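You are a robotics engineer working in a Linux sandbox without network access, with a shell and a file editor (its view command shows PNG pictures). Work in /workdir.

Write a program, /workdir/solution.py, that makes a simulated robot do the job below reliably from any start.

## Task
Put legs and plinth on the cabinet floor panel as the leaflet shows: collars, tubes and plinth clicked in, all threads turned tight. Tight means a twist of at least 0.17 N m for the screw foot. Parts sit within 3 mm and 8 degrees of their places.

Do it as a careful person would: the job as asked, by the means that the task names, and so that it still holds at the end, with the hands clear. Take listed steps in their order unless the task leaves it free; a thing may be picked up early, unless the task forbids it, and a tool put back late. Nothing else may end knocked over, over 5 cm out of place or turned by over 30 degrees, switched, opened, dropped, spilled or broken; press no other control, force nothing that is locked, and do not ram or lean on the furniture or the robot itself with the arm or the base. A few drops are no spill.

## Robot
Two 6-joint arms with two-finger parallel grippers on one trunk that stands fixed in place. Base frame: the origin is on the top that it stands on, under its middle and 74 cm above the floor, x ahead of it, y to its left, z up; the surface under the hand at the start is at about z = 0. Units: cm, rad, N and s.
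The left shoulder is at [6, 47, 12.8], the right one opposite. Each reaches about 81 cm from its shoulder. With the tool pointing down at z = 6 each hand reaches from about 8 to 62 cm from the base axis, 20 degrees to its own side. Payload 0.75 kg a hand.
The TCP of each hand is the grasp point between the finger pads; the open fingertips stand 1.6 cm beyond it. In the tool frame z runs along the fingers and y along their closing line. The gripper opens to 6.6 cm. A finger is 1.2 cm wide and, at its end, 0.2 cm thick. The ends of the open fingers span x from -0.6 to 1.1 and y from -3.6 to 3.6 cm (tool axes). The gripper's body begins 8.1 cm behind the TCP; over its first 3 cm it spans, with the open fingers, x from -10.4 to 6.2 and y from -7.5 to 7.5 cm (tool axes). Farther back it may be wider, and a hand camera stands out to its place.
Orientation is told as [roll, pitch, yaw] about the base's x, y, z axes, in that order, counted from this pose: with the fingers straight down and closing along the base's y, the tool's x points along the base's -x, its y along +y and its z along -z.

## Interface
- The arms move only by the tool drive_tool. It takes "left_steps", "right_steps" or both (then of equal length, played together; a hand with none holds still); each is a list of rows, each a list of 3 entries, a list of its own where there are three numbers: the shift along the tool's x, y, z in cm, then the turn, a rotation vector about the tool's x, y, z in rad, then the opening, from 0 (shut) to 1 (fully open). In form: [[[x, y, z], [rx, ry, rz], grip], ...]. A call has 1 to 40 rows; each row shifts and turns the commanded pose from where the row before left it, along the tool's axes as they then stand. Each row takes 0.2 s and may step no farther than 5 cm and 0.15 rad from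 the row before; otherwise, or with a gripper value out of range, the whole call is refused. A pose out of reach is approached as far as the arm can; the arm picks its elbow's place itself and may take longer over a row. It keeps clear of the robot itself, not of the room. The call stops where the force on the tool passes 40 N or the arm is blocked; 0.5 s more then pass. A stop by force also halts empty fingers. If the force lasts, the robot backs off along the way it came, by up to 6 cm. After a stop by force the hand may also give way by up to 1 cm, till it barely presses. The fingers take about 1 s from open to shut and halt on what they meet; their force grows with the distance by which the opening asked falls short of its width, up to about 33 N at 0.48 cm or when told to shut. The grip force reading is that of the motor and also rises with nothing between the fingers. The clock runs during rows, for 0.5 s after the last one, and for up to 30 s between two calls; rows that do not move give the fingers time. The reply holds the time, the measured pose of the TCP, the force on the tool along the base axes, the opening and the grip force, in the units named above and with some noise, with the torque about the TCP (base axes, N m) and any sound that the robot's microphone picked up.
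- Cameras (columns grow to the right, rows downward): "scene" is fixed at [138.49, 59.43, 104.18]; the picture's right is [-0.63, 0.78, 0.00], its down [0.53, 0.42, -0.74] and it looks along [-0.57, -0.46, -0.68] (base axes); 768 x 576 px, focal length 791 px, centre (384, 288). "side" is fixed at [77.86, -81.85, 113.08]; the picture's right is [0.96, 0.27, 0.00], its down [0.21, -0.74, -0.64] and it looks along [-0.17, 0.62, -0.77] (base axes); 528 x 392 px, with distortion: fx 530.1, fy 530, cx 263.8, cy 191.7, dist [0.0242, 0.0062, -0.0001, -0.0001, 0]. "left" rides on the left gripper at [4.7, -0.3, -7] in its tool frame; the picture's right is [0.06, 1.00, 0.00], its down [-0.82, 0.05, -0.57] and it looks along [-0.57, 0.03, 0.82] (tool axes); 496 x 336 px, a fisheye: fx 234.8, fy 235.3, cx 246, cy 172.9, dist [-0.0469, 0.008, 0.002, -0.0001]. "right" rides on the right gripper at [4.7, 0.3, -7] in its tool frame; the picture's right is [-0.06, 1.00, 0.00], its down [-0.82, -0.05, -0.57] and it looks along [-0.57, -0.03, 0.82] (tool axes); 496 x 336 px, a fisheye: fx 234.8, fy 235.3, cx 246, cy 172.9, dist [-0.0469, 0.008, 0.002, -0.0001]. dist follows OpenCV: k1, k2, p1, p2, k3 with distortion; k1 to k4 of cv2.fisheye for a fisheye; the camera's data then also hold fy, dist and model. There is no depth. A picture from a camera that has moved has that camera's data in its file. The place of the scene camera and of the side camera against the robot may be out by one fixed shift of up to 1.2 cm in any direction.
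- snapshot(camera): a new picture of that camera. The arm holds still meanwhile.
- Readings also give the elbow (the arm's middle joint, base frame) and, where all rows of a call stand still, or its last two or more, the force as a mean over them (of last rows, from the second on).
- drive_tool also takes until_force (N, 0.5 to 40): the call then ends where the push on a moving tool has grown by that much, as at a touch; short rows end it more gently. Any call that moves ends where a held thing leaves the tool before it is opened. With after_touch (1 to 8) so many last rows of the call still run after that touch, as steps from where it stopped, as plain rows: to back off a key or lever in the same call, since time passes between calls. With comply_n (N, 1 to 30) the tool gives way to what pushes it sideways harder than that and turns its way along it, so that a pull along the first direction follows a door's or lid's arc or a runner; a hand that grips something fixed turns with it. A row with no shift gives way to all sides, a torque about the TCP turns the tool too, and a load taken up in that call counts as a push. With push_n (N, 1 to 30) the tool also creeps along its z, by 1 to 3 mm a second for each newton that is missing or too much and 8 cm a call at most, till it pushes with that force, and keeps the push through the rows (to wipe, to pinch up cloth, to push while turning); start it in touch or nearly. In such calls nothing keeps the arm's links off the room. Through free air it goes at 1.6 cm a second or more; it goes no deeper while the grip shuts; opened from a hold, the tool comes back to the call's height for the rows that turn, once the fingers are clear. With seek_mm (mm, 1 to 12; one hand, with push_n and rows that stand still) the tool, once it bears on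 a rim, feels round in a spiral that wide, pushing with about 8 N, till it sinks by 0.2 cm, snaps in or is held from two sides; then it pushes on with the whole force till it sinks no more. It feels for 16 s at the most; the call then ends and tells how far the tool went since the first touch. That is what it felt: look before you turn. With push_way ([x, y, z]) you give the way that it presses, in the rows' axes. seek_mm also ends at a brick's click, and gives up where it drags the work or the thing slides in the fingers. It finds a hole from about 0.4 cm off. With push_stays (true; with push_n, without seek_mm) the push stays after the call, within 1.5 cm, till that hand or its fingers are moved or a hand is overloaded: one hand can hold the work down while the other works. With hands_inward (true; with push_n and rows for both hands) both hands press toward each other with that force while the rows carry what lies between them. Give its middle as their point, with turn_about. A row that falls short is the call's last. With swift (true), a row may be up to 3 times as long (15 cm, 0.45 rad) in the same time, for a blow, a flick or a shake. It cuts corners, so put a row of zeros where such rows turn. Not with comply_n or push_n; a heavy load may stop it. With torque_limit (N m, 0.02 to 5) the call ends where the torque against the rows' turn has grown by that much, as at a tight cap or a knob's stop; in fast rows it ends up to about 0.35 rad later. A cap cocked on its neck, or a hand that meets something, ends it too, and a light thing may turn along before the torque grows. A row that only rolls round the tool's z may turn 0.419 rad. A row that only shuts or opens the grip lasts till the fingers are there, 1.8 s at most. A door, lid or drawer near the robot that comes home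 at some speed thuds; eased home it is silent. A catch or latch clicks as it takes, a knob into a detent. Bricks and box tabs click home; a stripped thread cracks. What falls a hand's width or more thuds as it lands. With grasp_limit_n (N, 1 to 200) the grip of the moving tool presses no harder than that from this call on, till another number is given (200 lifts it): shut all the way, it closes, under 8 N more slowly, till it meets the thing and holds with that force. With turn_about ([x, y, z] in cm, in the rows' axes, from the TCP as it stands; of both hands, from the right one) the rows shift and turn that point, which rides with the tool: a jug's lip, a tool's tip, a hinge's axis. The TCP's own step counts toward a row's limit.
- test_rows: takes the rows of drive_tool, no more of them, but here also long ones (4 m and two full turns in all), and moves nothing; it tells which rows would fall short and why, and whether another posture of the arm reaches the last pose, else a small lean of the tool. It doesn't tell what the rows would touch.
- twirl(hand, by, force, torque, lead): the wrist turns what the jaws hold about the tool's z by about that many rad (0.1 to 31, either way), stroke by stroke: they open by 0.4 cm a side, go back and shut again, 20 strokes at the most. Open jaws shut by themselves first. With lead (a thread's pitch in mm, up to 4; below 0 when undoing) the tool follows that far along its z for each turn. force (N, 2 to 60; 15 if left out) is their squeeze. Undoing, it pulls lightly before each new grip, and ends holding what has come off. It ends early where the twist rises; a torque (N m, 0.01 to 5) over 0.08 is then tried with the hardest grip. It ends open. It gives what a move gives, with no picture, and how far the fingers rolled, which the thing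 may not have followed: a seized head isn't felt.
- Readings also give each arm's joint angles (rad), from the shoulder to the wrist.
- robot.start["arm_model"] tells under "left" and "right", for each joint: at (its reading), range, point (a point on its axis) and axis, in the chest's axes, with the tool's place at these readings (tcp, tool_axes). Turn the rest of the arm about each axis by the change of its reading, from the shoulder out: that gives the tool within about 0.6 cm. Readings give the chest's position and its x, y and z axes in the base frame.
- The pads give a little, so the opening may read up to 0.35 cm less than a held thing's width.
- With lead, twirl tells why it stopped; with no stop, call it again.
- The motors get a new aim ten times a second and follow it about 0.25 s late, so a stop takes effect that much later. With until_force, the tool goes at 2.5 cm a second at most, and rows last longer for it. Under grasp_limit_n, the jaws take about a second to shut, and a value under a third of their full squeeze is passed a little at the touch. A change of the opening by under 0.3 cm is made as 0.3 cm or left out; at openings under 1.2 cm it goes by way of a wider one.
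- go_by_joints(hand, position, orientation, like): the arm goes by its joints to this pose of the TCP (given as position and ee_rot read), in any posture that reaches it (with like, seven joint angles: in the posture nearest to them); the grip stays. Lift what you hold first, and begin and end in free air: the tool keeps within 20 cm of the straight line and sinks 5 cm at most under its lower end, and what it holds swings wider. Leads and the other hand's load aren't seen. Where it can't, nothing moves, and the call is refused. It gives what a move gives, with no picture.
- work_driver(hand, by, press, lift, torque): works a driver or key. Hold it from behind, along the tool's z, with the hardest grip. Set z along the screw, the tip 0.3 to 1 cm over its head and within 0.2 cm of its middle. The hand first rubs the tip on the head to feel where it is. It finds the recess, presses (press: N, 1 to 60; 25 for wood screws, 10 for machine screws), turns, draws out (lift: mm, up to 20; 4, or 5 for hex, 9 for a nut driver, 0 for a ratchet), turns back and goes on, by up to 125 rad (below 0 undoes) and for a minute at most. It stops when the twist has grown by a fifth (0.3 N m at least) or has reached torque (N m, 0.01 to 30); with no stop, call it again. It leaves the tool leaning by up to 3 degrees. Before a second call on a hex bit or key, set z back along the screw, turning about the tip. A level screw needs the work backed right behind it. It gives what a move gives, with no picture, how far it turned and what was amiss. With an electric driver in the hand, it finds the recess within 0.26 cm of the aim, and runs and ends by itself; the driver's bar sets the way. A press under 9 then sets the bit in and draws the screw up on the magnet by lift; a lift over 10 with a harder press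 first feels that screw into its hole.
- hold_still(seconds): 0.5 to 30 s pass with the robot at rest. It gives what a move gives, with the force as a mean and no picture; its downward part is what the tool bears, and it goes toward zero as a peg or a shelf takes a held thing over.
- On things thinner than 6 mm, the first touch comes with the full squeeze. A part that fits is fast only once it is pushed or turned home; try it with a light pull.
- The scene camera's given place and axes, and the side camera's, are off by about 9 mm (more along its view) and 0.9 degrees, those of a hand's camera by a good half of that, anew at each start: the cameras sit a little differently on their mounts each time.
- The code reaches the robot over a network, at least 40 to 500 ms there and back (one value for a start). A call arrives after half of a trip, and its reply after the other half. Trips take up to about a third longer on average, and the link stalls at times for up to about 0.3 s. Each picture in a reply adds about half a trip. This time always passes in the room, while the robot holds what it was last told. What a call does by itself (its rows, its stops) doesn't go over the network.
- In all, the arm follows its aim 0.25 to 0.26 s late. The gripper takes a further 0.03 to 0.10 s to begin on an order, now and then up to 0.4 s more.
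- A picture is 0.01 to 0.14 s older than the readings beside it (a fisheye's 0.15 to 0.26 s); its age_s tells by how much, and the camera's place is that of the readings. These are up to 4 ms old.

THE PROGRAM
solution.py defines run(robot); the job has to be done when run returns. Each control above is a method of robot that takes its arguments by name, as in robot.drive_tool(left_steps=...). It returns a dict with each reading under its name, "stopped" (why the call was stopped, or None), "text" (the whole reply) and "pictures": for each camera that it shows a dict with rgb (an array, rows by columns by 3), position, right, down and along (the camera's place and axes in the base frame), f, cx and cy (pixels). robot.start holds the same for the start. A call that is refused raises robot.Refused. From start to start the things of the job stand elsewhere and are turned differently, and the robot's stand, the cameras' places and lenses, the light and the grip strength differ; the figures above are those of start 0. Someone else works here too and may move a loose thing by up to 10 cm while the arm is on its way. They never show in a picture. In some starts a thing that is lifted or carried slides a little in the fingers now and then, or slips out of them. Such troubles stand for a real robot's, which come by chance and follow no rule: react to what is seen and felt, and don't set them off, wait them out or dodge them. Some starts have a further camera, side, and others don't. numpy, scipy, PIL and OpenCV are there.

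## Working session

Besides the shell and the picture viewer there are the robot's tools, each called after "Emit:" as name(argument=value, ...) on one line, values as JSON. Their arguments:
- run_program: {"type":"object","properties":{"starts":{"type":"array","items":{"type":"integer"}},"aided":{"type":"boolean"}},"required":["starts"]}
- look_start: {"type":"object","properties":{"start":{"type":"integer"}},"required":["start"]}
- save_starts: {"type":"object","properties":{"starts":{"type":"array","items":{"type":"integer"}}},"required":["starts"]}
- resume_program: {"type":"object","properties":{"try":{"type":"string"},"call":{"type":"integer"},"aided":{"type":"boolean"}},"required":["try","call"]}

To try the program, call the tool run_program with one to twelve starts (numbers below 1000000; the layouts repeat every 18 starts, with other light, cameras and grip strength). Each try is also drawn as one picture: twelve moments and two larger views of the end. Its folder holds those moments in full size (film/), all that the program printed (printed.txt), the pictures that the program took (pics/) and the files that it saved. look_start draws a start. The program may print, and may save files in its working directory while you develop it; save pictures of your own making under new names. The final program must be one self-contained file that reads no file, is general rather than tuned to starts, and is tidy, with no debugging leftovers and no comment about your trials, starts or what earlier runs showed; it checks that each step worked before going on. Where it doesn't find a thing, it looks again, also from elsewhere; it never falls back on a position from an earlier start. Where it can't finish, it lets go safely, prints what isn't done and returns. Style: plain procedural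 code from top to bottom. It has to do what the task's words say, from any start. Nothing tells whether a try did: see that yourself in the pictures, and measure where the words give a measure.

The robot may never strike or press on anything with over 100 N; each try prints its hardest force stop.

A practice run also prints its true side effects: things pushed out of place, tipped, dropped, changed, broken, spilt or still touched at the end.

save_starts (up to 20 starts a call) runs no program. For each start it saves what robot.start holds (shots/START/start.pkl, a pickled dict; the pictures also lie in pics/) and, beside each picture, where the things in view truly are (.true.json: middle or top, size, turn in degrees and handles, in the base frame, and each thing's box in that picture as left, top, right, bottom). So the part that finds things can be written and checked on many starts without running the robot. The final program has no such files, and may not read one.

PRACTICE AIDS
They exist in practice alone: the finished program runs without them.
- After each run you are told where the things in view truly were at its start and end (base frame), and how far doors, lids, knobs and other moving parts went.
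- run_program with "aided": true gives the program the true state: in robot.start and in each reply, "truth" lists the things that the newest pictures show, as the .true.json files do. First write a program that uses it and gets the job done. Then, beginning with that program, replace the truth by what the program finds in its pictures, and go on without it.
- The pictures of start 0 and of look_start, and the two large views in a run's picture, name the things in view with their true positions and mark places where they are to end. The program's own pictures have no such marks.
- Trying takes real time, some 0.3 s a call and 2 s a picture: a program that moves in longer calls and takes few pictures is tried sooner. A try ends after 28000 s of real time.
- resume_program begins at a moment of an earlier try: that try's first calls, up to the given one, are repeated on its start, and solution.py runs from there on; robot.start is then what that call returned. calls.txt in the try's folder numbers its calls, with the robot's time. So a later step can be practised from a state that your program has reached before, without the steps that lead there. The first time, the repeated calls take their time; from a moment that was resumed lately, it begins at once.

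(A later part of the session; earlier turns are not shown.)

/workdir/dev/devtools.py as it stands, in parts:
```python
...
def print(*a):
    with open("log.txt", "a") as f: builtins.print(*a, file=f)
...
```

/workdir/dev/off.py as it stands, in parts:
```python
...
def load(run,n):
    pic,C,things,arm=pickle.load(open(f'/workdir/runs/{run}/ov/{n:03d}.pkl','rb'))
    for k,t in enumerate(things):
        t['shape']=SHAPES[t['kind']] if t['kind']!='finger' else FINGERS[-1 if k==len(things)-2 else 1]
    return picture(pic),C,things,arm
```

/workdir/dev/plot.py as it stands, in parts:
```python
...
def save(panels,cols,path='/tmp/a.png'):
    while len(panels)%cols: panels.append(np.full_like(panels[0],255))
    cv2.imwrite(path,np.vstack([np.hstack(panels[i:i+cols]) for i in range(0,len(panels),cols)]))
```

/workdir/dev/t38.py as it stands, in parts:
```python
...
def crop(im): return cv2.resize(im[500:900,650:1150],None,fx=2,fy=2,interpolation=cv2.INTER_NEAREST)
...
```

Emit:
run_program(starts=[5412,5413,5414,5415,5416,5417,7201,7203,7205,7207,7209,7211])

```text
start 5412: the program ran to its end; ended at 2171 s after 968 calls; force stops 0; side effects: none; picture: runs/044_start5412/film.png
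truly, at the start (base frame, cm): plinth clip middle [63.5, 31.7, 1.7], turned 90.0 degrees; plinth clip middle [63.5, 40.7, 1.7], turned 90.0 degrees; leg collar middle [66.7, -20.5, 2.6], turned 90.0 degrees; leg tube middle [66.7, -29.5, 5.0], turned 90.0 degrees; screw foot middle [52.5, 31.7, 3.0], turned 90.0 degrees; leg collar middle [58.9, -29.5, 2.6], turned 90.0 degrees; leg tube middle [58.9, -20.5, 5.0], turned 90.0 degrees; screw foot middle [43.8, 31.7, 3.0], turned 90.0 degrees; leg collar middle [51.1, -20.5, 2.6], turned 90.0 degrees; leg tube middle [51.1, -29.5, 5.0], turned 90.0 degrees; screw foot middle [52.5, 40.7, 3.0], turned 90.0 degrees; leg collar middle [43.3, -29.5, 2.6], turned 90.0 degrees; leg tube middle [43.3, -20.5, 5.0], turned 90.0 degrees; screw foot middle [43.8, 40.7, 3.0], turned 90.0 degrees; plinth middle [42.9, 5.5, 5.5], turned 90.0 degrees; leg leaflet middle [22.9, 2.3, 13.3], turned 89.0 degrees
truly, at the end (base frame, cm): plinth clip middle [54.3, 18.9, 5.9], turned 89.0 degrees; plinth clip middle [53.7, -8.1, 5.9], turned 88.0 degrees; leg collar middle [55.3, 18.9, 3.4], turned 173.0 degrees; leg tube middle [64.8, 18.6, 7.2], turned 162.0 degrees; screw foot middle [55.3, 18.9, 10.6], turned 72.0 degrees; leg collar middle [64.1, -8.4, 3.4], turned 128.0 degrees; leg tube middle [64.1, -8.4, 7.2], turned 109.0 degrees; screw foot middle [64.8, 18.6, 10.6], turned 82.0 degrees; leg collar middle [54.6, -8.1, 3.4], turned 96.0 degrees; leg tube middle [54.6, -8.1, 7.2], turned 105.0 degrees; screw foot middle [54.6, -8.1, 10.6], turned -4.0 degrees; leg collar middle [64.8, 18.6, 3.4], turned 132.0 degrees; leg tube middle [55.3, 18.9, 7.2], turned 93.0 degrees; screw foot middle [64.1, -8.4, 10.6], turned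 73.0 degrees; plinth middle [50.4, 5.5, 7.3], turned 89.0 degrees; grey kit board middle [55.1, 5.5, 1.6], turned 90.0 degrees
The collar 4 has clicked in.
The collar 3 has clicked in.
The collar 2 has clicked in.
The collar 1 has clicked in.
The tube 4 has clicked in.
The tube 2 has clicked in.
The tube 3 has clicked in.
The tube 1 has clicked in.
Setback: a clip is not where it was seen.
The clip 1 is on its tube.
The clip 3 is on its tube.
The foot 2 is down and tight, at a twist of 0.30 N m or more.
The foot 1 is down and tight, at a twist of 0.53 N m or more.
The foot 4 is down and tight, at a twist of 0.45 N m or more.
The foot 3 is down and tight, at a twist of 0.33 N m or more.
The plinth has clicked in.
Legs and plinth are fitted.

start 5413: the program ran to its end; ended at 2205 s after 903 calls; force stops 0; side effects: none; picture: runs/044_start5413/film.png
truly, at the start (base frame, cm): plinth clip middle [63.5, 31.7, 1.7], turned 90.0 degrees; plinth clip middle [63.5, 40.7, 1.7], turned 90.0 degrees; leg collar middle [66.7, -20.5, 2.6], turned 90.0 degrees; leg tube middle [66.7, -29.5, 5.0], turned 90.0 degrees; screw foot middle [52.5, 31.7, 3.0], turned 90.0 degrees; leg collar middle [58.9, -29.5, 2.6], turned 90.0 degrees; leg tube middle [58.9, -20.5, 5.0], turned 90.0 degrees; screw foot middle [43.8, 31.7, 3.0], turned 90.0 degrees; leg collar middle [51.1, -20.5, 2.6], turned 90.0 degrees; leg tube middle [51.1, -29.5, 5.0], turned 90.0 degrees; screw foot middle [52.5, 40.7, 3.0], turned 90.0 degrees; leg collar middle [43.3, -29.5, 2.6], turned 90.0 degrees; leg tube middle [43.3, -20.5, 5.0], turned 90.0 degrees; screw foot middle [43.8, 40.7, 3.0], turned 90.0 degrees; plinth middle [42.9, 5.5, 5.5], turned 90.0 degrees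; leg leaflet middle [16.3, 4.0, 13.3], turned 91.0 degrees
truly, at the end (base frame, cm): plinth clip middle [54.7, 18.4, 5.9], turned 87.0 degrees; plinth clip middle [53.7, -8.6, 5.9], turned 88.0 degrees; leg collar middle [55.6, 18.4, 3.4], turned 170.0 degrees; leg tube middle [65.1, 18.0, 7.2], turned 168.0 degrees; screw foot middle [55.6, 18.4, 10.6], turned 62.0 degrees; leg collar middle [64.1, -9.0, 3.4], turned 125.0 degrees; leg tube middle [64.1, -9.0, 7.2], turned 115.0 degrees; screw foot middle [65.1, 18.0, 10.6], turned 100.0 degrees; leg collar middle [54.6, -8.6, 3.4], turned 95.0 degrees; leg tube middle [54.6, -8.6, 7.2], turned 103.0 degrees; screw foot middle [54.6, -8.6, 10.6], turned 104.0 degrees; leg collar middle [65.1, 18.0, 3.4], turned 126.0 degrees; leg tube middle [55.6, 18.4, 7.2], turned 157.0 degrees; screw foot middle [64.1, -9.0, 10.6], turned 60.0 degrees; plinth middle [50.5, 5.0, 7.3], turned 88.0 degrees; grey kit board middle [55.1, 5.5, 1.6], turned 90.0 degrees
The collar 4 has clicked in.
The collar 3 has clicked in.
The collar 2 has clicked in.
The collar 1 has clicked in.
The tube 4 has clicked in.
The tube 2 has clicked in.
The tube 3 has clicked in.
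The tube 1 has clicked in.
The clip 1 is on its tube.
The clip 3 is on its tube.
The foot 2 is down and tight, at a twist of 0.31 N m or more.
The foot 1 is down and tight, at a twist of 0.50 N m or more.
The foot 4 is down and tight, at a twist of 0.28 N m or more.
The foot 3 is down and tight, at a twist of 0.47 N m or more.
The plinth has clicked in.
Legs and plinth are fitted.

start 5414: the program ran to its end; ended at 2333 s after 1013 calls; force stops 2, the hardest at 53 N; side effects: none; picture: runs/044_start5414/film.png
truly, at the start (base frame, cm): plinth clip middle [63.5, 31.7, 1.7], turned 90.0 degrees; plinth clip middle [63.5, 40.7, 1.7], turned 90.0 degrees; leg collar middle [66.7, -20.5, 2.6], turned 90.0 degrees; leg tube middle [66.7, -29.5, 5.0], turned 90.0 degrees; screw foot middle [52.5, 31.7, 3.0], turned 90.0 degrees; leg collar middle [58.9, -29.5, 2.6], turned 90.0 degrees; leg tube middle [58.9, -20.5, 5.0], turned 90.0 degrees; screw foot middle [43.8, 31.7, 3.0], turned 90.0 degrees; leg collar middle [51.1, -20.5, 2.6], turned 90.0 degrees; leg tube middle [51.1, -29.5, 5.0], turned 90.0 degrees; screw foot middle [52.5, 40.7, 3.0], turned 90.0 degrees; leg collar middle [43.3, -29.5, 2.6], turned 90.0 degrees; leg tube middle [43.3, -20.5, 5.0], turned 90.0 degrees; screw foot middle [43.8, 40.7, 3.0], turned 90.0 degrees; plinth middle [42.9, 5.5, 5.5], turned 90.0 degrees; leg leaflet middle [20.9, 8.6, 13.3], turned 88.0 degrees
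truly, at the end (base frame, cm): plinth clip middle [54.4, 18.7, 5.9], turned 90.0 degrees; plinth clip middle [54.0, -8.2, 5.9], turned 89.0 degrees; leg collar middle [55.4, 18.7, 3.4], turned 142.0 degrees; leg tube middle [64.9, 18.5, 7.2], turned 164.0 degrees; screw foot middle [54.9, -8.3, 10.6], turned -70.0 degrees; leg collar middle [64.4, -8.5, 3.4], turned 127.0 degrees; leg tube middle [64.4, -8.5, 7.2], turned 81.0 degrees; screw foot middle [55.4, 18.7, 10.6], turned 96.0 degrees; leg collar middle [54.9, -8.3, 3.4], turned 97.0 degrees; leg tube middle [54.9, -8.3, 7.2], turned 104.0 degrees; screw foot middle [64.4, -8.5, 10.6], turned 84.0 degrees; leg collar middle [64.9, 18.5, 3.4], turned 112.0 degrees; leg tube middle [55.4, 18.7, 7.2], turned 158.0 degrees; screw foot middle [64.9, 18.5, 10.6], turned 46.0 degrees; plinth middle [50.6, 5.3, 7.3], turned 89.0 degrees; leg leaflet middle [20.9, 8.6, 13.3], turned 88.0 degrees
The collar 4 has clicked in.
The collar 3 has clicked in.
The collar 2 has clicked in.
The collar 1 has clicked in.
The tube 4 has clicked in.
The tube 2 has clicked in.
The tube 3 has clicked in.
The tube 1 has clicked in.
Setback: a clip is not where it was seen.
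The clip 1 is on its tube.
Setback: the left hand has no proper hold of a clip.
The clip 3 is on its tube.
The foot 2 is down and tight, at a twist of 0.27 N m or more.
The foot 1 is down and tight, at a twist of 0.36 N m or more.
The foot 4 is down and tight, at a twist of 0.50 N m or more.
The foot 3 is down and tight, at a twist of 0.26 N m or more.
The plinth has clicked in.
Legs and plinth are fitted.

start 5415: the program ran to its end; ended at 2151 s after 921 calls; force stops 0; side effects: none; picture: runs/044_start5415/film.png
truly, at the start (base frame, cm): plinth clip middle [63.5, 31.7, 1.7], turned 90.0 degrees; plinth clip middle [63.5, 40.7, 1.7], turned 90.0 degrees; leg collar middle [66.7, -20.5, 2.6], turned 90.0 degrees; leg tube middle [66.7, -29.5, 5.0], turned 90.0 degrees; screw foot middle [52.5, 31.7, 3.0], turned 90.0 degrees; leg collar middle [58.9, -29.5, 2.6], turned 90.0 degrees; leg tube middle [58.9, -20.5, 5.0], turned 90.0 degrees; screw foot middle [43.8, 31.7, 3.0], turned 90.0 degrees; leg collar middle [51.1, -20.5, 2.6], turned 90.0 degrees; leg tube middle [51.1, -29.5, 5.0], turned 90.0 degrees; screw foot middle [52.5, 40.7, 3.0], turned 90.0 degrees; leg collar middle [43.3, -29.5, 2.6], turned 90.0 degrees; leg tube middle [43.3, -20.5, 5.0], turned 90.0 degrees; screw foot middle [43.8, 40.7, 3.0], turned 90.0 degrees; plinth middle [42.9, 5.5, 5.5], turned 90.0 degrees; leg leaflet middle [20.5, 8.5, 13.3], turned 82.0 degrees
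truly, at the end (base frame, cm): plinth clip middle [52.8, -8.3, 5.9], turned 85.0 degrees; plinth clip middle [55.3, 18.7, 5.9], turned 85.0 degrees; leg collar middle [56.2, 18.6, 3.4], turned 145.0 degrees; leg tube middle [65.7, 17.7, 7.2], turned 161.0 degrees; screw foot middle [56.2, 18.6, 10.6], turned 47.0 degrees; leg collar middle [63.3, -9.2, 3.4], turned 124.0 degrees; leg tube middle [63.3, -9.2, 7.2], turned 77.0 degrees; screw foot middle [65.7, 17.7, 10.6], turned 72.0 degrees; leg collar middle [53.8, -8.3, 3.4], turned 93.0 degrees; leg tube middle [53.8, -8.3, 7.2], turned 100.0 degrees; screw foot middle [53.8, -8.3, 10.6], turned 40.0 degrees; leg collar middle [65.7, 17.7, 3.4], turned 116.0 degrees; leg tube middle [56.2, 18.6, 7.2], turned 97.0 degrees; screw foot middle [63.3, -9.2, 10.6], turned 71.0 degrees; plinth middle [50.4, 5.5, 7.3], turned 85.0 degrees; leg leaflet middle [20.5, 8.5, 13.3], turned 82.0 degrees
The collar 4 has clicked in.
The collar 3 has clicked in.
The collar 2 has clicked in.
The collar 1 has clicked in.
The tube 4 has clicked in.
The tube 2 has clicked in.
The tube 3 has clicked in.
The tube 1 has clicked in.
The clip 1 is on its tube.
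The clip 3 is on its tube.
The foot 2 is down and tight, at a twist of 0.24 N m or more.
The foot 1 is down and tight, at a twist of 0.38 N m or more.
The foot 4 is down and tight, at a twist of 0.36 N m or more.
The foot 3 is down and tight, at a twist of 0.43 N m or more.
The plinth has clicked in.
Legs and plinth are fitted.

start 5416: the program ran to its end; ended at 2245 s after 960 calls; force stops 0; side effects: none; picture: runs/044_start5416/film.png
truly, at the start (base frame, cm): plinth clip middle [63.5, 31.7, 1.7], turned 90.0 degrees; plinth clip middle [63.5, 40.7, 1.7], turned 90.0 degrees; leg collar middle [66.7, -20.5, 2.6], turned 90.0 degrees; leg tube middle [66.7, -29.5, 5.0], turned 90.0 degrees; screw foot middle [52.5, 31.7, 3.0], turned 90.0 degrees; leg collar middle [58.9, -29.5, 2.6], turned 90.0 degrees; leg tube middle [58.9, -20.5, 5.0], turned 90.0 degrees; screw foot middle [43.8, 31.7, 3.0], turned 90.0 degrees; leg collar middle [51.1, -20.5, 2.6], turned 90.0 degrees; leg tube middle [51.1, -29.5, 5.0], turned 90.0 degrees; screw foot middle [52.5, 40.7, 3.0], turned 90.0 degrees; leg collar middle [43.3, -29.5, 2.6], turned 90.0 degrees; leg tube middle [43.3, -20.5, 5.0], turned 90.0 degrees; screw foot middle [43.8, 40.7, 3.0], turned 90.0 degrees; plinth middle [42.9, 5.5, 5.5], turned 90.0 degrees; leg leaflet middle [19.7, 2.4, 13.3], turned 95.0 degrees
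truly, at the end (base frame, cm): plinth clip middle [54.1, -8.5, 5.9], turned 90.0 degrees; plinth clip middle [55.2, 18.5, 5.9], turned 90.0 degrees; leg collar middle [56.2, 18.4, 3.4], turned 163.0 degrees; leg tube middle [65.6, 18.0, 7.2], turned 155.0 degrees; screw foot middle [65.6, 18.0, 10.6], turned 74.0 degrees; leg collar middle [64.5, -8.9, 3.4], turned 135.0 degrees; leg tube middle [64.5, -8.9, 7.2], turned 111.0 degrees; screw foot middle [56.2, 18.4, 10.6], turned 38.0 degrees; leg collar middle [55.0, -8.5, 3.4], turned 96.0 degrees; leg tube middle [55.0, -8.5, 7.2], turned 104.0 degrees; screw foot middle [55.0, -8.5, 10.6], turned -13.0 degrees; leg collar middle [65.6, 18.0, 3.4], turned 127.0 degrees; leg tube middle [56.2, 18.4, 7.2], turned 156.0 degrees; screw foot middle [64.5, -8.9, 10.6], turned 56.0 degrees; plinth middle [51.0, 5.1, 7.3], turned 88.0 degrees; grey kit board middle [55.1, 5.5, 1.6], turned 90.0 degrees
The collar 4 has clicked in.
The collar 3 has clicked in.
The collar 2 has clicked in.
The collar 1 has clicked in.
The tube 4 has clicked in.
The tube 2 has clicked in.
The tube 3 has clicked in.
The tube 1 has clicked in.
The clip 1 is on its tube.
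The clip 3 is on its tube.
The foot 2 is down and tight, at a twist of 0.23 N m or more.
The foot 1 is down and tight, at a twist of 0.51 N m or more.
The foot 4 is down and tight, at a twist of 0.30 N m or more.
The foot 3 is down and tight, at a twist of 0.42 N m or more.
The plinth has clicked in.
Legs and plinth are fitted.

start 5417: the program ran to its end; ended at 2262 s after 1029 calls; force stops 0; side effects: none; picture: runs/044_start5417/film.png
truly, at the start (base frame, cm): plinth clip middle [63.5, 31.7, 1.7], turned 90.0 degrees; plinth clip middle [63.5, 40.7, 1.7], turned 90.0 degrees; leg collar middle [66.7, -20.5, 2.6], turned 90.0 degrees; leg tube middle [66.7, -29.5, 5.0], turned 90.0 degrees; screw foot middle [52.5, 31.7, 3.0], turned 90.0 degrees; leg collar middle [58.9, -29.5, 2.6], turned 90.0 degrees; leg tube middle [58.9, -20.5, 5.0], turned 90.0 degrees; screw foot middle [43.8, 31.7, 3.0], turned 90.0 degrees; leg collar middle [51.1, -20.5, 2.6], turned 90.0 degrees; leg tube middle [51.1, -29.5, 5.0], turned 90.0 degrees; screw foot middle [52.5, 40.7, 3.0], turned 90.0 degrees; leg collar middle [43.3, -29.5, 2.6], turned 90.0 degrees; leg tube middle [43.3, -20.5, 5.0], turned 90.0 degrees; screw foot middle [43.8, 40.7, 3.0], turned 90.0 degrees; plinth middle [42.9, 5.5, 5.5], turned 90.0 degrees; leg leaflet middle [19.8, 4.0, 13.3], turned 96.0 degrees
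truly, at the end (base frame, cm): plinth clip middle [54.5, 18.5, 5.9], turned 87.0 degrees; plinth clip middle [53.3, -8.5, 5.9], turned 87.0 degrees; leg collar middle [55.6, 18.5, 3.4], turned 131.0 degrees; leg tube middle [65.1, 18.0, 7.2], turned 171.0 degrees; screw foot middle [55.6, 18.5, 10.6], turned 9.0 degrees; leg collar middle [63.7, -9.0, 3.4], turned 125.0 degrees; leg tube middle [63.7, -9.0, 7.2], turned 125.0 degrees; screw foot middle [65.1, 18.0, 10.6], turned 77.0 degrees; leg collar middle [54.2, -8.5, 3.4], turned 90.0 degrees; leg tube middle [54.2, -8.5, 7.2], turned 103.0 degrees; screw foot middle [54.2, -8.5, 10.6], turned 103.0 degrees; leg collar middle [65.1, 18.0, 3.4], turned 114.0 degrees; leg tube middle [55.6, 18.5, 7.2], turned 104.0 degrees; screw foot middle [63.7, -9.0, 10.6], turned 86.0 degrees; plinth middle [50.3, 5.2, 7.3], turned 88.0 degrees; grey kit board middle [55.1, 5.5, 1.6], turned 90.0 degrees
The collar 4 has clicked in.
The collar 3 has clicked in.
The collar 2 has clicked in.
The collar 1 has clicked in.
The tube 4 has clicked in.
The tube 2 has clicked in.
The tube 3 has clicked in.
The tube 1 has clicked in.
The clip 1 is on its tube.
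Setback: a clip is not where it was seen.
The clip 3 is on its tube.
The foot 2 is down and tight, at a twist of 0.29 N m or more.
The foot 1 is down and tight, at a twist of 0.49 N m or more.
The foot 4 is down and tight, at a twist of 0.29 N m or more.
The foot 3 is down and tight, at a twist of 0.32 N m or more.
The plinth has clicked in.
Legs and plinth are fitted.

start 7201: the program ran to its end; ended at 2281 s after 950 calls; force stops 0; side effects: none; picture: runs/044_start7201/film.png
truly, at the start (base frame, cm): plinth clip middle [63.5, 31.7, 1.7], turned 90.0 degrees; plinth clip middle [63.5, 40.7, 1.7], turned 90.0 degrees; leg collar middle [66.7, -20.5, 2.6], turned 90.0 degrees; leg tube middle [66.7, -29.5, 5.0], turned 90.0 degrees; screw foot middle [52.5, 31.7, 3.0], turned 90.0 degrees; leg collar middle [58.9, -29.5, 2.6], turned 90.0 degrees; leg tube middle [58.9, -20.5, 5.0], turned 90.0 degrees; screw foot middle [43.8, 31.7, 3.0], turned 90.0 degrees; leg collar middle [51.1, -20.5, 2.6], turned 90.0 degrees; leg tube middle [51.1, -29.5, 5.0], turned 90.0 degrees; screw foot middle [52.5, 40.7, 3.0], turned 90.0 degrees; leg collar middle [43.3, -29.5, 2.6], turned 90.0 degrees; leg tube middle [43.3, -20.5, 5.0], turned 90.0 degrees; screw foot middle [43.8, 40.7, 3.0], turned 90.0 degrees; plinth middle [42.9, 5.5, 5.5], turned 90.0 degrees; leg leaflet middle [22.1, 3.2, 13.3], turned 86.0 degrees
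truly, at the end (base frame, cm): plinth clip middle [54.2, -7.8, 5.9], turned 89.0 degrees; plinth clip middle [54.0, 19.2, 5.9], turned 89.0 degrees; leg collar middle [55.0, 19.2, 3.4], turned 165.0 degrees; leg tube middle [64.5, 19.2, 7.2], turned 160.0 degrees; screw foot middle [55.0, 19.2, 10.6], turned 18.0 degrees; leg collar middle [64.6, -7.8, 3.4], turned 132.0 degrees; leg tube middle [64.6, -7.8, 7.2], turned 112.0 degrees; screw foot middle [64.5, 19.2, 10.6], turned 74.0 degrees; leg collar middle [55.1, -7.8, 3.4], turned 98.0 degrees; leg tube middle [55.1, -7.8, 7.2], turned 107.0 degrees; screw foot middle [55.1, -7.8, 10.6], turned 19.0 degrees; leg collar middle [64.5, 19.2, 3.4], turned 121.0 degrees; leg tube middle [55.0, 19.2, 7.2], turned 150.0 degrees; screw foot middle [64.6, -7.8, 10.6], turned 107.0 degrees; plinth middle [50.5, 5.7, 7.3], turned 91.0 degrees; leg leaflet middle [22.1, 3.2, 13.3], turned 86.0 degrees
The collar 4 has clicked in.
The collar 3 has clicked in.
The collar 2 has clicked in.
The collar 1 has clicked in.
The tube 4 has clicked in.
The tube 2 has clicked in.
The tube 3 has clicked in.
The tube 1 has clicked in.
Setback: a clip is not where it was seen.
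The clip 1 is on its tube.
The clip 3 is on its tube.
The foot 2 is down and tight, at a twist of 0.23 N m or more.
The foot 1 is down and tight, at a twist of 0.43 N m or more.
The foot 4 is down and tight, at a twist of 0.31 N m or more.
The foot 3 is down and tight, at a twist of 0.56 N m or more.
The plinth has clicked in.
Legs and plinth are fitted.

start 7203: the program ran to its end; ended at 2128 s after 986 calls; force stops 1, the hardest at 40 N; side effects: none; picture: runs/044_start7203/film.png
truly, at the start (base frame, cm): plinth clip middle [63.5, 31.7, 1.7], turned 90.0 degrees; plinth clip middle [63.5, 40.7, 1.7], turned 90.0 degrees; leg collar middle [66.7, -20.5, 2.6], turned 90.0 degrees; leg tube middle [66.7, -29.5, 5.0], turned 90.0 degrees; screw foot middle [52.5, 31.7, 3.0], turned 90.0 degrees; leg collar middle [58.9, -29.5, 2.6], turned 90.0 degrees; leg tube middle [58.9, -20.5, 5.0], turned 90.0 degrees; screw foot middle [43.8, 31.7, 3.0], turned 90.0 degrees; leg collar middle [51.1, -20.5, 2.6], turned 90.0 degrees; leg tube middle [51.1, -29.5, 5.0], turned 90.0 degrees; screw foot middle [52.5, 40.7, 3.0], turned 90.0 degrees; leg collar middle [43.3, -29.5, 2.6], turned 90.0 degrees; leg tube middle [43.3, -20.5, 5.0], turned 90.0 degrees; screw foot middle [43.8, 40.7, 3.0], turned 90.0 degrees; plinth middle [42.9, 5.5, 5.5], turned 90.0 degrees; leg leaflet middle [20.8, 3.4, 13.3], turned 79.0 degrees
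truly, at the end (base frame, cm): plinth clip middle [53.1, -8.2, 5.9], turned 87.0 degrees; plinth clip middle [54.5, 18.8, 5.9], turned 87.0 degrees; leg collar middle [55.5, 18.7, 3.4], turned 154.0 degrees; leg tube middle [65.0, 18.2, 7.2], turned 155.0 degrees; screw foot middle [54.0, -8.3, 10.6], turned -1.0 degrees; leg collar middle [63.5, -8.8, 3.4], turned 125.0 degrees; leg tube middle [63.5, -8.8, 7.2], turned 123.0 degrees; screw foot middle [55.5, 18.7, 10.6], turned 79.0 degrees; leg collar middle [54.0, -8.3, 3.4], turned 95.0 degrees; leg tube middle [54.0, -8.3, 7.2], turned 101.0 degrees; screw foot middle [65.0, 18.2, 10.6], turned 53.0 degrees; leg collar middle [65.0, 18.2, 3.4], turned 118.0 degrees; leg tube middle [55.5, 18.7, 7.2], turned 113.0 degrees; screw foot middle [63.5, -8.8, 10.6], turned 27.0 degrees; plinth middle [50.2, 5.5, 7.3], turned 87.0 degrees; grey kit board middle [55.2, 5.5, 1.6], turned 90.0 degrees
The collar 4 has clicked in.
The collar 3 has clicked in.
The collar 2 has clicked in.
The collar 1 has clicked in.
The tube 4 has clicked in.
The tube 2 has clicked in.
The tube 3 has clicked in.
The tube 1 has clicked in.
The clip 1 is on its tube.
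The clip 3 is on its tube.
Setback: the right hand's picture does not match the kit.
The foot 2 is down and tight, at a twist of 0.25 N m or more.
The foot 1 is down and tight, at a twist of 0.48 N m or more.
The foot 4 is down and tight, at a twist of 0.34 N m or more.
The foot 3 is down and tight, at a twist of 0.37 N m or more.
The plinth has clicked in.
Legs and plinth are fitted.

start 7205: the program ran to its end; ended at 2109 s after 954 calls; force stops 1, the hardest at 40 N; side effects: none; picture: runs/044_start7205/film.png
truly, at the start (base frame, cm): plinth clip middle [63.5, 31.7, 1.7], turned 90.0 degrees; plinth clip middle [63.5, 40.7, 1.7], turned 90.0 degrees; leg collar middle [66.7, -20.5, 2.6], turned 90.0 degrees; leg tube middle [66.7, -29.5, 5.0], turned 90.0 degrees; screw foot middle [52.5, 31.7, 3.0], turned 90.0 degrees; leg collar middle [58.9, -29.5, 2.6], turned 90.0 degrees; leg tube middle [58.9, -20.5, 5.0], turned 90.0 degrees; screw foot middle [43.8, 31.7, 3.0], turned 90.0 degrees; leg collar middle [51.1, -20.5, 2.6], turned 90.0 degrees; leg tube middle [51.1, -29.5, 5.0], turned 90.0 degrees; screw foot middle [52.5, 40.7, 3.0], turned 90.0 degrees; leg collar middle [43.3, -29.5, 2.6], turned 90.0 degrees; leg tube middle [43.3, -20.5, 5.0], turned 90.0 degrees; screw foot middle [43.8, 40.7, 3.0], turned 90.0 degrees; plinth middle [42.9, 5.5, 5.5], turned 90.0 degrees; leg leaflet middle [17.6, 2.4, 13.3], turned 88.0 degrees
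truly, at the end (base frame, cm): plinth clip middle [53.8, -8.1, 5.9], turned 89.0 degrees; plinth clip middle [54.0, 18.9, 5.9], turned 89.0 degrees; leg collar middle [55.0, 18.9, 3.4], turned 159.0 degrees; leg tube middle [64.5, 18.8, 7.2], turned 157.0 degrees; screw foot middle [55.0, 18.9, 10.6], turned 7.0 degrees; leg collar middle [64.2, -8.2, 3.4], turned 128.0 degrees; leg tube middle [64.2, -8.2, 7.2], turned 121.0 degrees; screw foot middle [64.5, 18.8, 10.6], turned 72.0 degrees; leg collar middle [54.7, -8.1, 3.4], turned 97.0 degrees; leg tube middle [54.7, -8.1, 7.2], turned 105.0 degrees; screw foot middle [54.7, -8.1, 10.6], turned 105.0 degrees; leg collar middle [64.5, 18.8, 3.4], turned 127.0 degrees; leg tube middle [55.0, 18.9, 7.2], turned 149.0 degrees; screw foot middle [64.2, -8.2, 10.6], turned 112.0 degrees; plinth middle [50.3, 5.5, 7.3], turned 90.0 degrees; grey kit board middle [55.0, 5.5, 1.6], turned 90.0 degrees
The collar 4 has clicked in.
The collar 3 has clicked in.
The collar 2 has clicked in.
The collar 1 has clicked in.
The tube 4 has clicked in.
The tube 2 has clicked in.
The tube 3 has clicked in.
The tube 1 has clicked in.
The clip 1 is on its tube.
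The clip 3 is on its tube.
The foot 2 is down and tight, at a twist of 0.29 N m or more.
The foot 1 is down and tight, at a twist of 0.55 N m or more.
The foot 4 is down and tight, at a twist of 0.31 N m or more.
The foot 3 is down and tight, at a twist of 0.32 N m or more.
The plinth has clicked in.
Legs and plinth are fitted.

start 7207: the program ran to its end; ended at 2244 s after 982 calls; force stops 1, the hardest at 40 N; side effects: none; picture: runs/044_start7207/film.png
truly, at the start (base frame, cm): plinth clip middle [63.5, 31.7, 1.7], turned 90.0 degrees; plinth clip middle [63.5, 40.7, 1.7], turned 90.0 degrees; leg collar middle [66.7, -20.5, 2.6], turned 90.0 degrees; leg tube middle [66.7, -29.5, 5.0], turned 90.0 degrees; screw foot middle [52.5, 31.7, 3.0], turned 90.0 degrees; leg collar middle [58.9, -29.5, 2.6], turned 90.0 degrees; leg tube middle [58.9, -20.5, 5.0], turned 90.0 degrees; screw foot middle [43.8, 31.7, 3.0], turned 90.0 degrees; leg collar middle [51.1, -20.5, 2.6], turned 90.0 degrees; leg tube middle [51.1, -29.5, 5.0], turned 90.0 degrees; screw foot middle [52.5, 40.7, 3.0], turned 90.0 degrees; leg collar middle [43.3, -29.5, 2.6], turned 90.0 degrees; leg tube middle [43.3, -20.5, 5.0], turned 90.0 degrees; screw foot middle [43.8, 40.7, 3.0], turned 90.0 degrees; plinth middle [42.9, 5.5, 5.5], turned 90.0 degrees; leg leaflet middle [20.1, 9.1, 13.3], turned 94.0 degrees
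truly, at the end (base frame, cm): plinth clip middle [53.7, 19.1, 5.9], turned 90.0 degrees; plinth clip middle [54.1, -7.9, 5.9], turned 91.0 degrees; leg collar middle [54.8, 19.1, 3.4], turned -172.0 degrees; leg tube middle [64.3, 19.1, 7.2], turned 166.0 degrees; screw foot middle [54.8, 19.1, 10.6], turned 48.0 degrees; leg collar middle [64.5, -7.9, 3.4], turned 127.0 degrees; leg tube middle [64.5, -7.9, 7.2], turned 76.0 degrees; screw foot middle [64.3, 19.1, 10.6], turned 125.0 degrees; leg collar middle [55.0, -7.9, 3.4], turned 97.0 degrees; leg tube middle [55.0, -7.9, 7.2], turned 101.0 degrees; screw foot middle [55.0, -7.9, 10.6], turned -3.0 degrees; leg collar middle [64.3, 19.1, 3.4], turned 118.0 degrees; leg tube middle [54.8, 19.1, 7.2], turned 159.0 degrees; screw foot middle [64.5, -7.9, 10.6], turned 106.0 degrees; plinth middle [50.3, 5.6, 7.3], turned 91.0 degrees; leg leaflet middle [20.1, 9.1, 13.3], turned 94.0 degrees
The collar 4 has clicked in.
The collar 3 has clicked in.
The collar 2 has clicked in.
The collar 1 has clicked in.
The tube 4 has clicked in.
The tube 2 has clicked in.
The tube 3 has clicked in.
The tube 1 has clicked in.
The clip 1 is on its tube.
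The clip 3 is on its tube.
The foot 2 is down and tight, at a twist of 0.24 N m or more.
The foot 1 is down and tight, at a twist of 0.47 N m or more.
The foot 4 is down and tight, at a twist of 0.23 N m or more.
The foot 3 is down and tight, at a twist of 0.37 N m or more.
The plinth has clicked in.
Legs and plinth are fitted.

start 7209: the program ran to its end; ended at 2295 s after 900 calls; force stops 0; side effects: none; picture: runs/044_start7209/film.png
truly, at the start (base frame, cm): plinth clip middle [63.5, 31.7, 1.7], turned 90.0 degrees; plinth clip middle [63.5, 40.7, 1.7], turned 90.0 degrees; leg collar middle [66.7, -20.5, 2.6], turned 90.0 degrees; leg tube middle [66.7, -29.5, 5.0], turned 90.0 degrees; screw foot middle [52.5, 31.7, 3.0], turned 90.0 degrees; leg collar middle [58.9, -29.5, 2.6], turned 90.0 degrees; leg tube middle [58.9, -20.5, 5.0], turned 90.0 degrees; screw foot middle [43.8, 31.7, 3.0], turned 90.0 degrees; leg collar middle [51.1, -20.5, 2.6], turned 90.0 degrees; leg tube middle [51.1, -29.5, 5.0], turned 90.0 degrees; screw foot middle [52.5, 40.7, 3.0], turned 90.0 degrees; leg collar middle [43.3, -29.5, 2.6], turned 90.0 degrees; leg tube middle [43.3, -20.5, 5.0], turned 90.0 degrees; screw foot middle [43.8, 40.7, 3.0], turned 90.0 degrees; plinth middle [42.9, 5.5, 5.5], turned 90.0 degrees; leg leaflet middle [18.9, 2.9, 13.3], turned 94.0 degrees
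truly, at the end (base frame, cm): plinth clip middle [54.3, -7.9, 5.9], turned 91.0 degrees; plinth clip middle [54.3, 19.1, 5.9], turned 88.0 degrees; leg collar middle [55.3, 19.1, 3.4], turned 164.0 degrees; leg tube middle [64.8, 19.1, 7.2], turned 157.0 degrees; screw foot middle [55.3, 19.1, 10.6], turned 81.0 degrees; leg collar middle [64.7, -7.9, 3.4], turned 128.0 degrees; leg tube middle [64.7, -7.9, 7.2], turned 75.0 degrees; screw foot middle [64.8, 19.1, 10.6], turned 119.0 degrees; leg collar middle [55.2, -7.9, 3.4], turned 97.0 degrees; leg tube middle [55.2, -7.9, 7.2], turned 104.0 degrees; screw foot middle [55.2, -7.9, 10.6], turned 14.0 degrees; leg collar middle [64.8, 19.1, 3.4], turned 112.0 degrees; leg tube middle [55.3, 19.1, 7.2], turned 112.0 degrees; screw foot middle [64.7, -7.9, 10.6], turned 113.0 degrees; plinth middle [50.7, 5.6, 7.3], turned 90.0 degrees; grey kit board middle [55.1, 5.5, 1.6], turned 90.0 degrees
The collar 4 has clicked in.
The collar 3 has clicked in.
The collar 2 has clicked in.
The collar 1 has clicked in.
The tube 4 has clicked in.
The tube 2 has clicked in.
The tube 3 has clicked in.
The tube 1 has clicked in.
The clip 1 is on its tube.
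The clip 3 is on its tube.
The foot 2 is down and tight, at a twist of 0.28 N m or more.
The foot 1 is down and tight, at a twist of 0.33 N m or more.
The foot 4 is down and tight, at a twist of 0.24 N m or more.
The foot 3 is down and tight, at a twist of 0.37 N m or more.
The plinth has clicked in.
Legs and plinth are fitted.

start 7211: the program ran to its end; ended at 2426 s after 891 calls; force stops 1, the hardest at 40 N; side effects: none; picture: runs/044_start7211/film.png
truly, at the start (base frame, cm): plinth clip middle [63.5, 31.7, 1.7], turned 90.0 degrees; plinth clip middle [63.5, 40.7, 1.7], turned 90.0 degrees; leg collar middle [66.7, -20.5, 2.6], turned 90.0 degrees; leg tube middle [66.7, -29.5, 5.0], turned 90.0 degrees; screw foot middle [52.5, 31.7, 3.0], turned 90.0 degrees; leg collar middle [58.9, -29.5, 2.6], turned 90.0 degrees; leg tube middle [58.9, -20.5, 5.0], turned 90.0 degrees; screw foot middle [43.8, 31.7, 3.0], turned 90.0 degrees; leg collar middle [51.1, -20.5, 2.6], turned 90.0 degrees; leg tube middle [51.1, -29.5, 5.0], turned 90.0 degrees; screw foot middle [52.5, 40.7, 3.0], turned 90.0 degrees; leg collar middle [43.3, -29.5, 2.6], turned 90.0 degrees; leg tube middle [43.3, -20.5, 5.0], turned 90.0 degrees; screw foot middle [43.8, 40.7, 3.0], turned 90.0 degrees; plinth middle [42.9, 5.5, 5.5], turned 90.0 degrees
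truly, at the end (base frame, cm): plinth clip middle [52.5, -8.2, 5.9], turned 87.0 degrees; plinth clip middle [53.8, 18.7, 5.9], turned 86.0 degrees; leg collar middle [54.7, 18.7, 3.4], turned -160.0 degrees; leg tube middle [64.2, 18.2, 7.2], turned 164.0 degrees; screw foot middle [54.7, 18.7, 10.6], turned 15.0 degrees; leg collar middle [62.9, -8.8, 3.4], turned 126.0 degrees; leg tube middle [62.9, -8.8, 7.2], turned 81.0 degrees; screw foot middle [64.2, 18.2, 10.6], turned 118.0 degrees; leg collar middle [53.4, -8.3, 3.4], turned 95.0 degrees; leg tube middle [53.4, -8.3, 7.2], turned 106.0 degrees; screw foot middle [53.4, -8.3, 10.6], turned -20.0 degrees; leg collar middle [64.2, 18.2, 3.4], turned 126.0 degrees; leg tube middle [54.7, 18.7, 7.2], turned 155.0 degrees; screw foot middle [62.9, -8.8, 10.6], turned 81.0 degrees; plinth middle [49.5, 5.4, 7.3], turned 87.0 degrees; leg leaflet middle [21.6, 5.6, 13.3], turned 92.0 degrees
The collar 4 has clicked in.
The collar 3 has clicked in.
The collar 2 has clicked in.
The collar 1 has clicked in.
The tube 4 has clicked in.
The tube 2 has clicked in.
The tube 3 has clicked in.
The tube 1 has clicked in.
The clip 1 is on its tube.
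The clip 3 is on its tube.
The foot 2 is down and tight, at a twist of 0.27 N m or more.
The foot 1 is down and tight, at a twist of 0.37 N m or more.
The foot 4 is down and tight, at a twist of 0.44 N m or more.
The foot 3 is down and tight, at a twist of 0.46 N m or more.
The plinth has clicked in.
Legs and plinth are fitted.
```

```bash
cd /workdir; python3 - <<'E'
from PIL import Image, ImageDraw
import glob,numpy as np
ds=sorted(glob.glob('runs/044_*'))
W=Image.new('RGB',(4*330,3*330))
for i,d in enumerate(ds):
    f=sorted(glob.glob(d+'/film/*.png'))[-1]; m=Image.open(f).convert('RGB')
    w,h=m.size; m=m.crop((int(w*.25),int(h*.2),int(w*.25)+int(h*.72),int(h*.92))).resize((330,330),Image.LANCZOS)
    ImageDraw.Draw(m).text((4,4),d[-4:],fill=(255,0,0)); W.paste(m,((i%4)*330,(i//4)*330))
W.save('/tmp/v.png')
# near legs (left, right), plinth middle, plinth turn, clip turns
T={5412:((55.3,18.9),(54.6,-8.1),(50.4,5.5),89,(89,88)),5413:((55.6,18.4),(54.6,-8.6),(50.5,5.0),88,(87,88)),
5414:((55.4,18.7),(54.9,-8.3),(50.6,5.3),89,(90,89)),5415:((56.2,18.6),(53.8,-8.3),(50.4,5.5),85,(85,85)),
5416:((56.2,18.4),(55.0,-8.5),(51.0,5.1),88,(90,90)),5417:((55.6,18.5),(54.2,-8.5),(50.3,5.2),88,(87,87)),
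7201:((55.0,19.2),(55.1,-7.8),(50.5,5.7),91,(89,89)),7203:((55.5,18.7),(54.0,-8.3),(50.2,5.5),87,(87,87)),
7205:((55.0,18.9),(54.7,-8.1),(50.3,5.5),90,(89,89)),7207:((54.8,19.1),(55.0,-7.9),(50.3,5.6),91,(90,91)),
7209:((55.3,19.1),(55.2,-7.9),(50.7,5.6),90,(91,88)),7211:((54.7,18.7),(53.4,-8.3),(49.5,5.4),87,(87,86))}
for k,(a,b,p,t,c) in T.items():
    a,b,p=map(np.array,(a,b,p)); y=(a-b)/np.linalg.norm(a-b); x=np.array([y[1],-y[0]]); d=p-(a+b)/2; yaw=np.degrees(np.arctan2(y[1],y[0]))
    print(k,'plinth in panel axes %.2f %.2f'%(d@x,d@y),'turn %.1f'%(t-yaw),'clips',np.round(np.array(c)-yaw,1))
E
```

```text
5412 plinth in panel axes -4.55 -0.02 turn 0.5 clips [ 0.5 -0.5]
5413 plinth in panel axes -4.60 -0.07 turn 0.1 clips [-0.9  0.1]
5414 plinth in panel axes -4.55 0.02 turn 0.1 clips [1.1 0.1]
5415 plinth in panel axes -4.61 -0.06 turn 0.1 clips [0.1 0.1]
5416 plinth in panel axes -4.60 -0.06 turn 0.6 clips [2.6 2.6]
5417 plinth in panel axes -4.60 -0.04 turn 1.0 clips [-0. -0.]
7201 plinth in panel axes -4.55 0.02 turn 0.8 clips [-1.2 -1.2]
7203 plinth in panel axes -4.56 0.05 turn 0.2 clips [0.2 0.2]
7205 plinth in panel axes -4.55 0.05 turn 0.6 clips [-0.4 -0.4]
7207 plinth in panel axes -4.60 0.03 turn 0.6 clips [-0.4  0.6]
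7209 plinth in panel axes -4.55 -0.02 turn 0.2 clips [ 1.2 -1.8]
7211 plinth in panel axes -4.55 -0.02 turn -0.2 clips [-0.2 -1.2]
```

View /tmp/v.png

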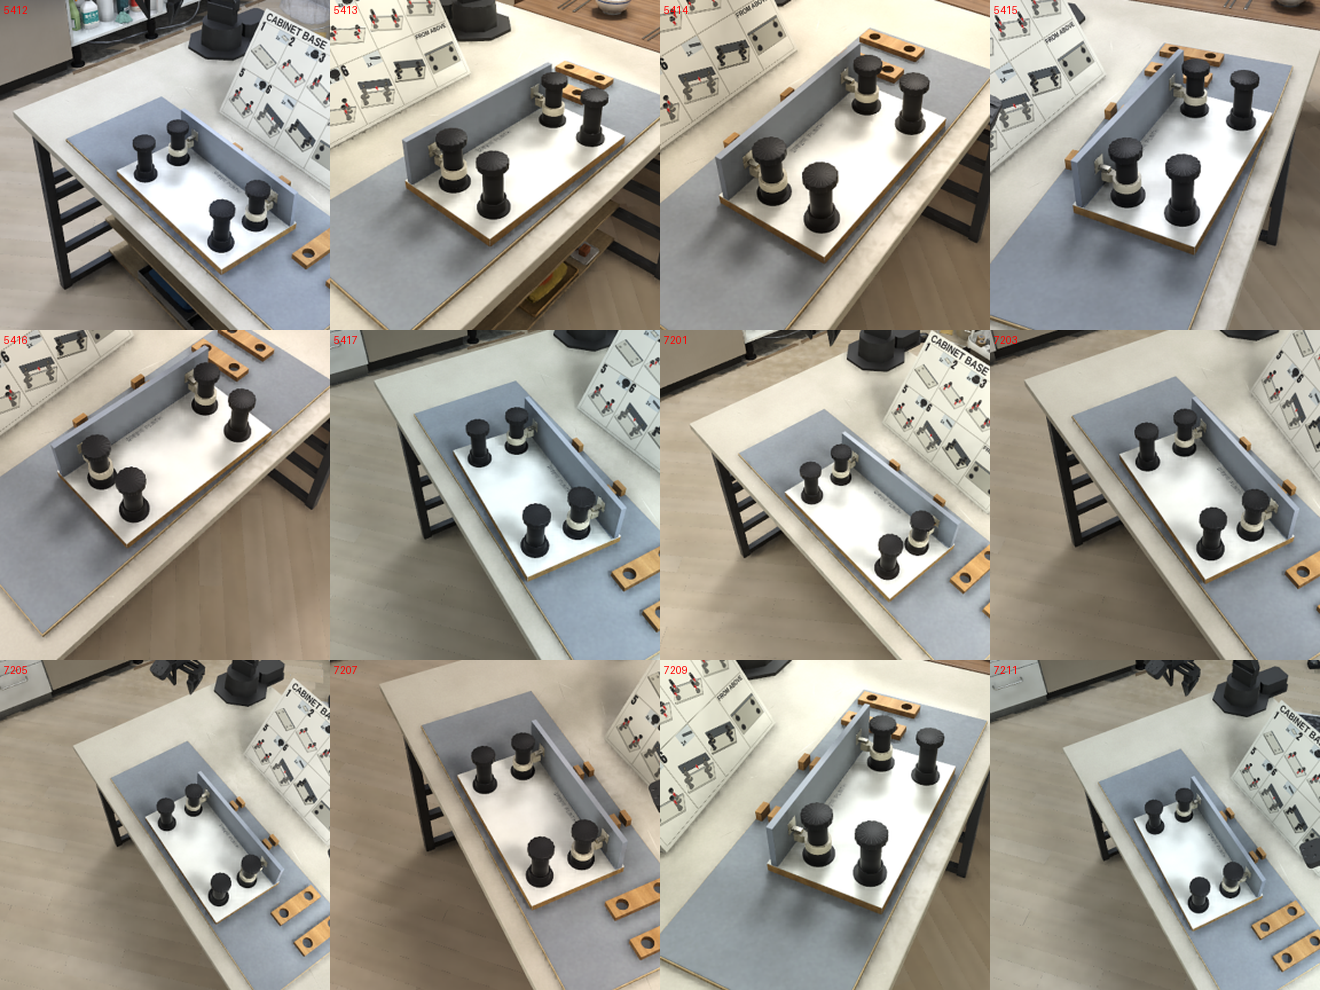

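```bash
cd /workdir/runs/044_start5414; awk '$4=="snapshot"{print $1, $2}' calls.txt > /tmp/a.txt; ls pics | grep png | grep -v '^000' | sort -n > /tmp/b.txt; paste /tmp/a.txt /tmp/b.txt | awk '$1>300 && $1<520' | tr '\t' ' ' | sed 's/.png//' | tr '\n' ';' | fold -w 220; echo; awk '$4=="go_by_joints" && $1>300 && $1<520{printf $1" "}' calls.txt
```

```text
306 563.4 343_left;308 565.6 345_left;310 567.6 347_left;315 574.5 352_left;339 609.8 378_right;341 611.9 380_right;343 613.9 382_right;347 620.6 386_right;370 661.6 410_left;372 663.5 412_left;375 670.2 415_scene;376 67
5.1 416_scene;379 679.9 419_left;381 683.7 421_left;385 690.3 425_right;387 694.4 427_right;389 696.8 429_scene;392 713.4 432_left;394 715.4 434_left;396 717.4 436_left;400 727.1 440_left;409 751.4 450_right;411 753.7 45
2_right;413 755.9 454_right;418 764.1 459_right;428 777.6 470_right;430 779.3 472_right;433 782.1 475_right;438 805.9 480_left;440 808.0 482_left;442 810.2 484_left;446 817.3 488_left;454 829.0 497_left;456 831.1 499_lef
t;458 833.4 501_left;469 848.4 512_scene;470 852.4 513_scene;473 857.2 516_left;475 861.1 518_left;479 867.7 522_right;481 871.8 524_right;483 874.3 526_scene;486 895.1 529_left;488 897.1 531_left;490 899.2 533_left;494 
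905.5 537_left;502 917.1 545_left;504 919.3 547_left;506 921.4 550_left;515 933.3 559_left;
304 337 368 377 383 390 407 436 452 467 471 477 484 500 
```

```bash
cd /workdir/runs/044_start5414; awk '$1>=446 && $1<=470' calls.txt | tr '\n' ';'; python3 - <<'E'
import json,numpy as np
from PIL import Image, ImageDraw
ns=('480_left','488_left','497_left','499_left','501_left','512_scene')
W=Image.new('RGB',(1488,672))
for i,n in enumerate(ns):
    j=json.load(open(f'pics/{n}.json')); print(n,j['position'],j['along'])
    m=Image.open(f'pics/{n}.png').convert('RGB')
    if 'scene' in n: m=m.resize((496,372)).crop((0,0,496,336))
    ImageDraw.Draw(m).text((4,4),n,fill=(255,0,0)); W.paste(m,((i%3)*496,(i//3)*336))
W.save('/tmp/v.png')
E
```

```text
446 817.3 s snapshot;447 819.0 s drive_tool;448 820.4 s drive_tool;449 821.5 s drive_tool;450 823.1 s drive_tool;451 825.0 s drive_tool;452 826.2 s go_by_joints;453 828.9 s drive_tool;454 829.0 s snapshot;455 831.0 s drive_tool;456 831.1 s snapshot;457 833.3 s drive_tool;458 833.4 s snapshot;459 835.0 s drive_tool;460 836.1 s drive_tool;461 837.2 s drive_tool;462 838.2 s drive_tool;463 839.3 s drive_tool;464 840.2 s drive_tool;465 841.2 s drive_tool;466 844.9 s drive_tool;467 845.8 s go_by_joints;468 848.3 s drive_tool;469 848.4 s snapshot;470 852.4 s snapshot;480_left [48.23, 30.24, 17.89] [0.6117, 0.2116, -0.7623]
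488_left [54.43, 49.44, 13.94] [0.6244, 0.0321, -0.7805]
497_left [52.54, 39.49, 14.73] [0.5669, -0.4121, -0.7133]
499_left [52.36, 39.44, 11.87] [0.5655, -0.4123, -0.7142]
501_left [52.43, 39.5, 9.95] [0.565, -0.4225, -0.7086]
512_scene [99.98, -55.69, 73.03] [-0.4123, 0.6112, -0.6756]
```

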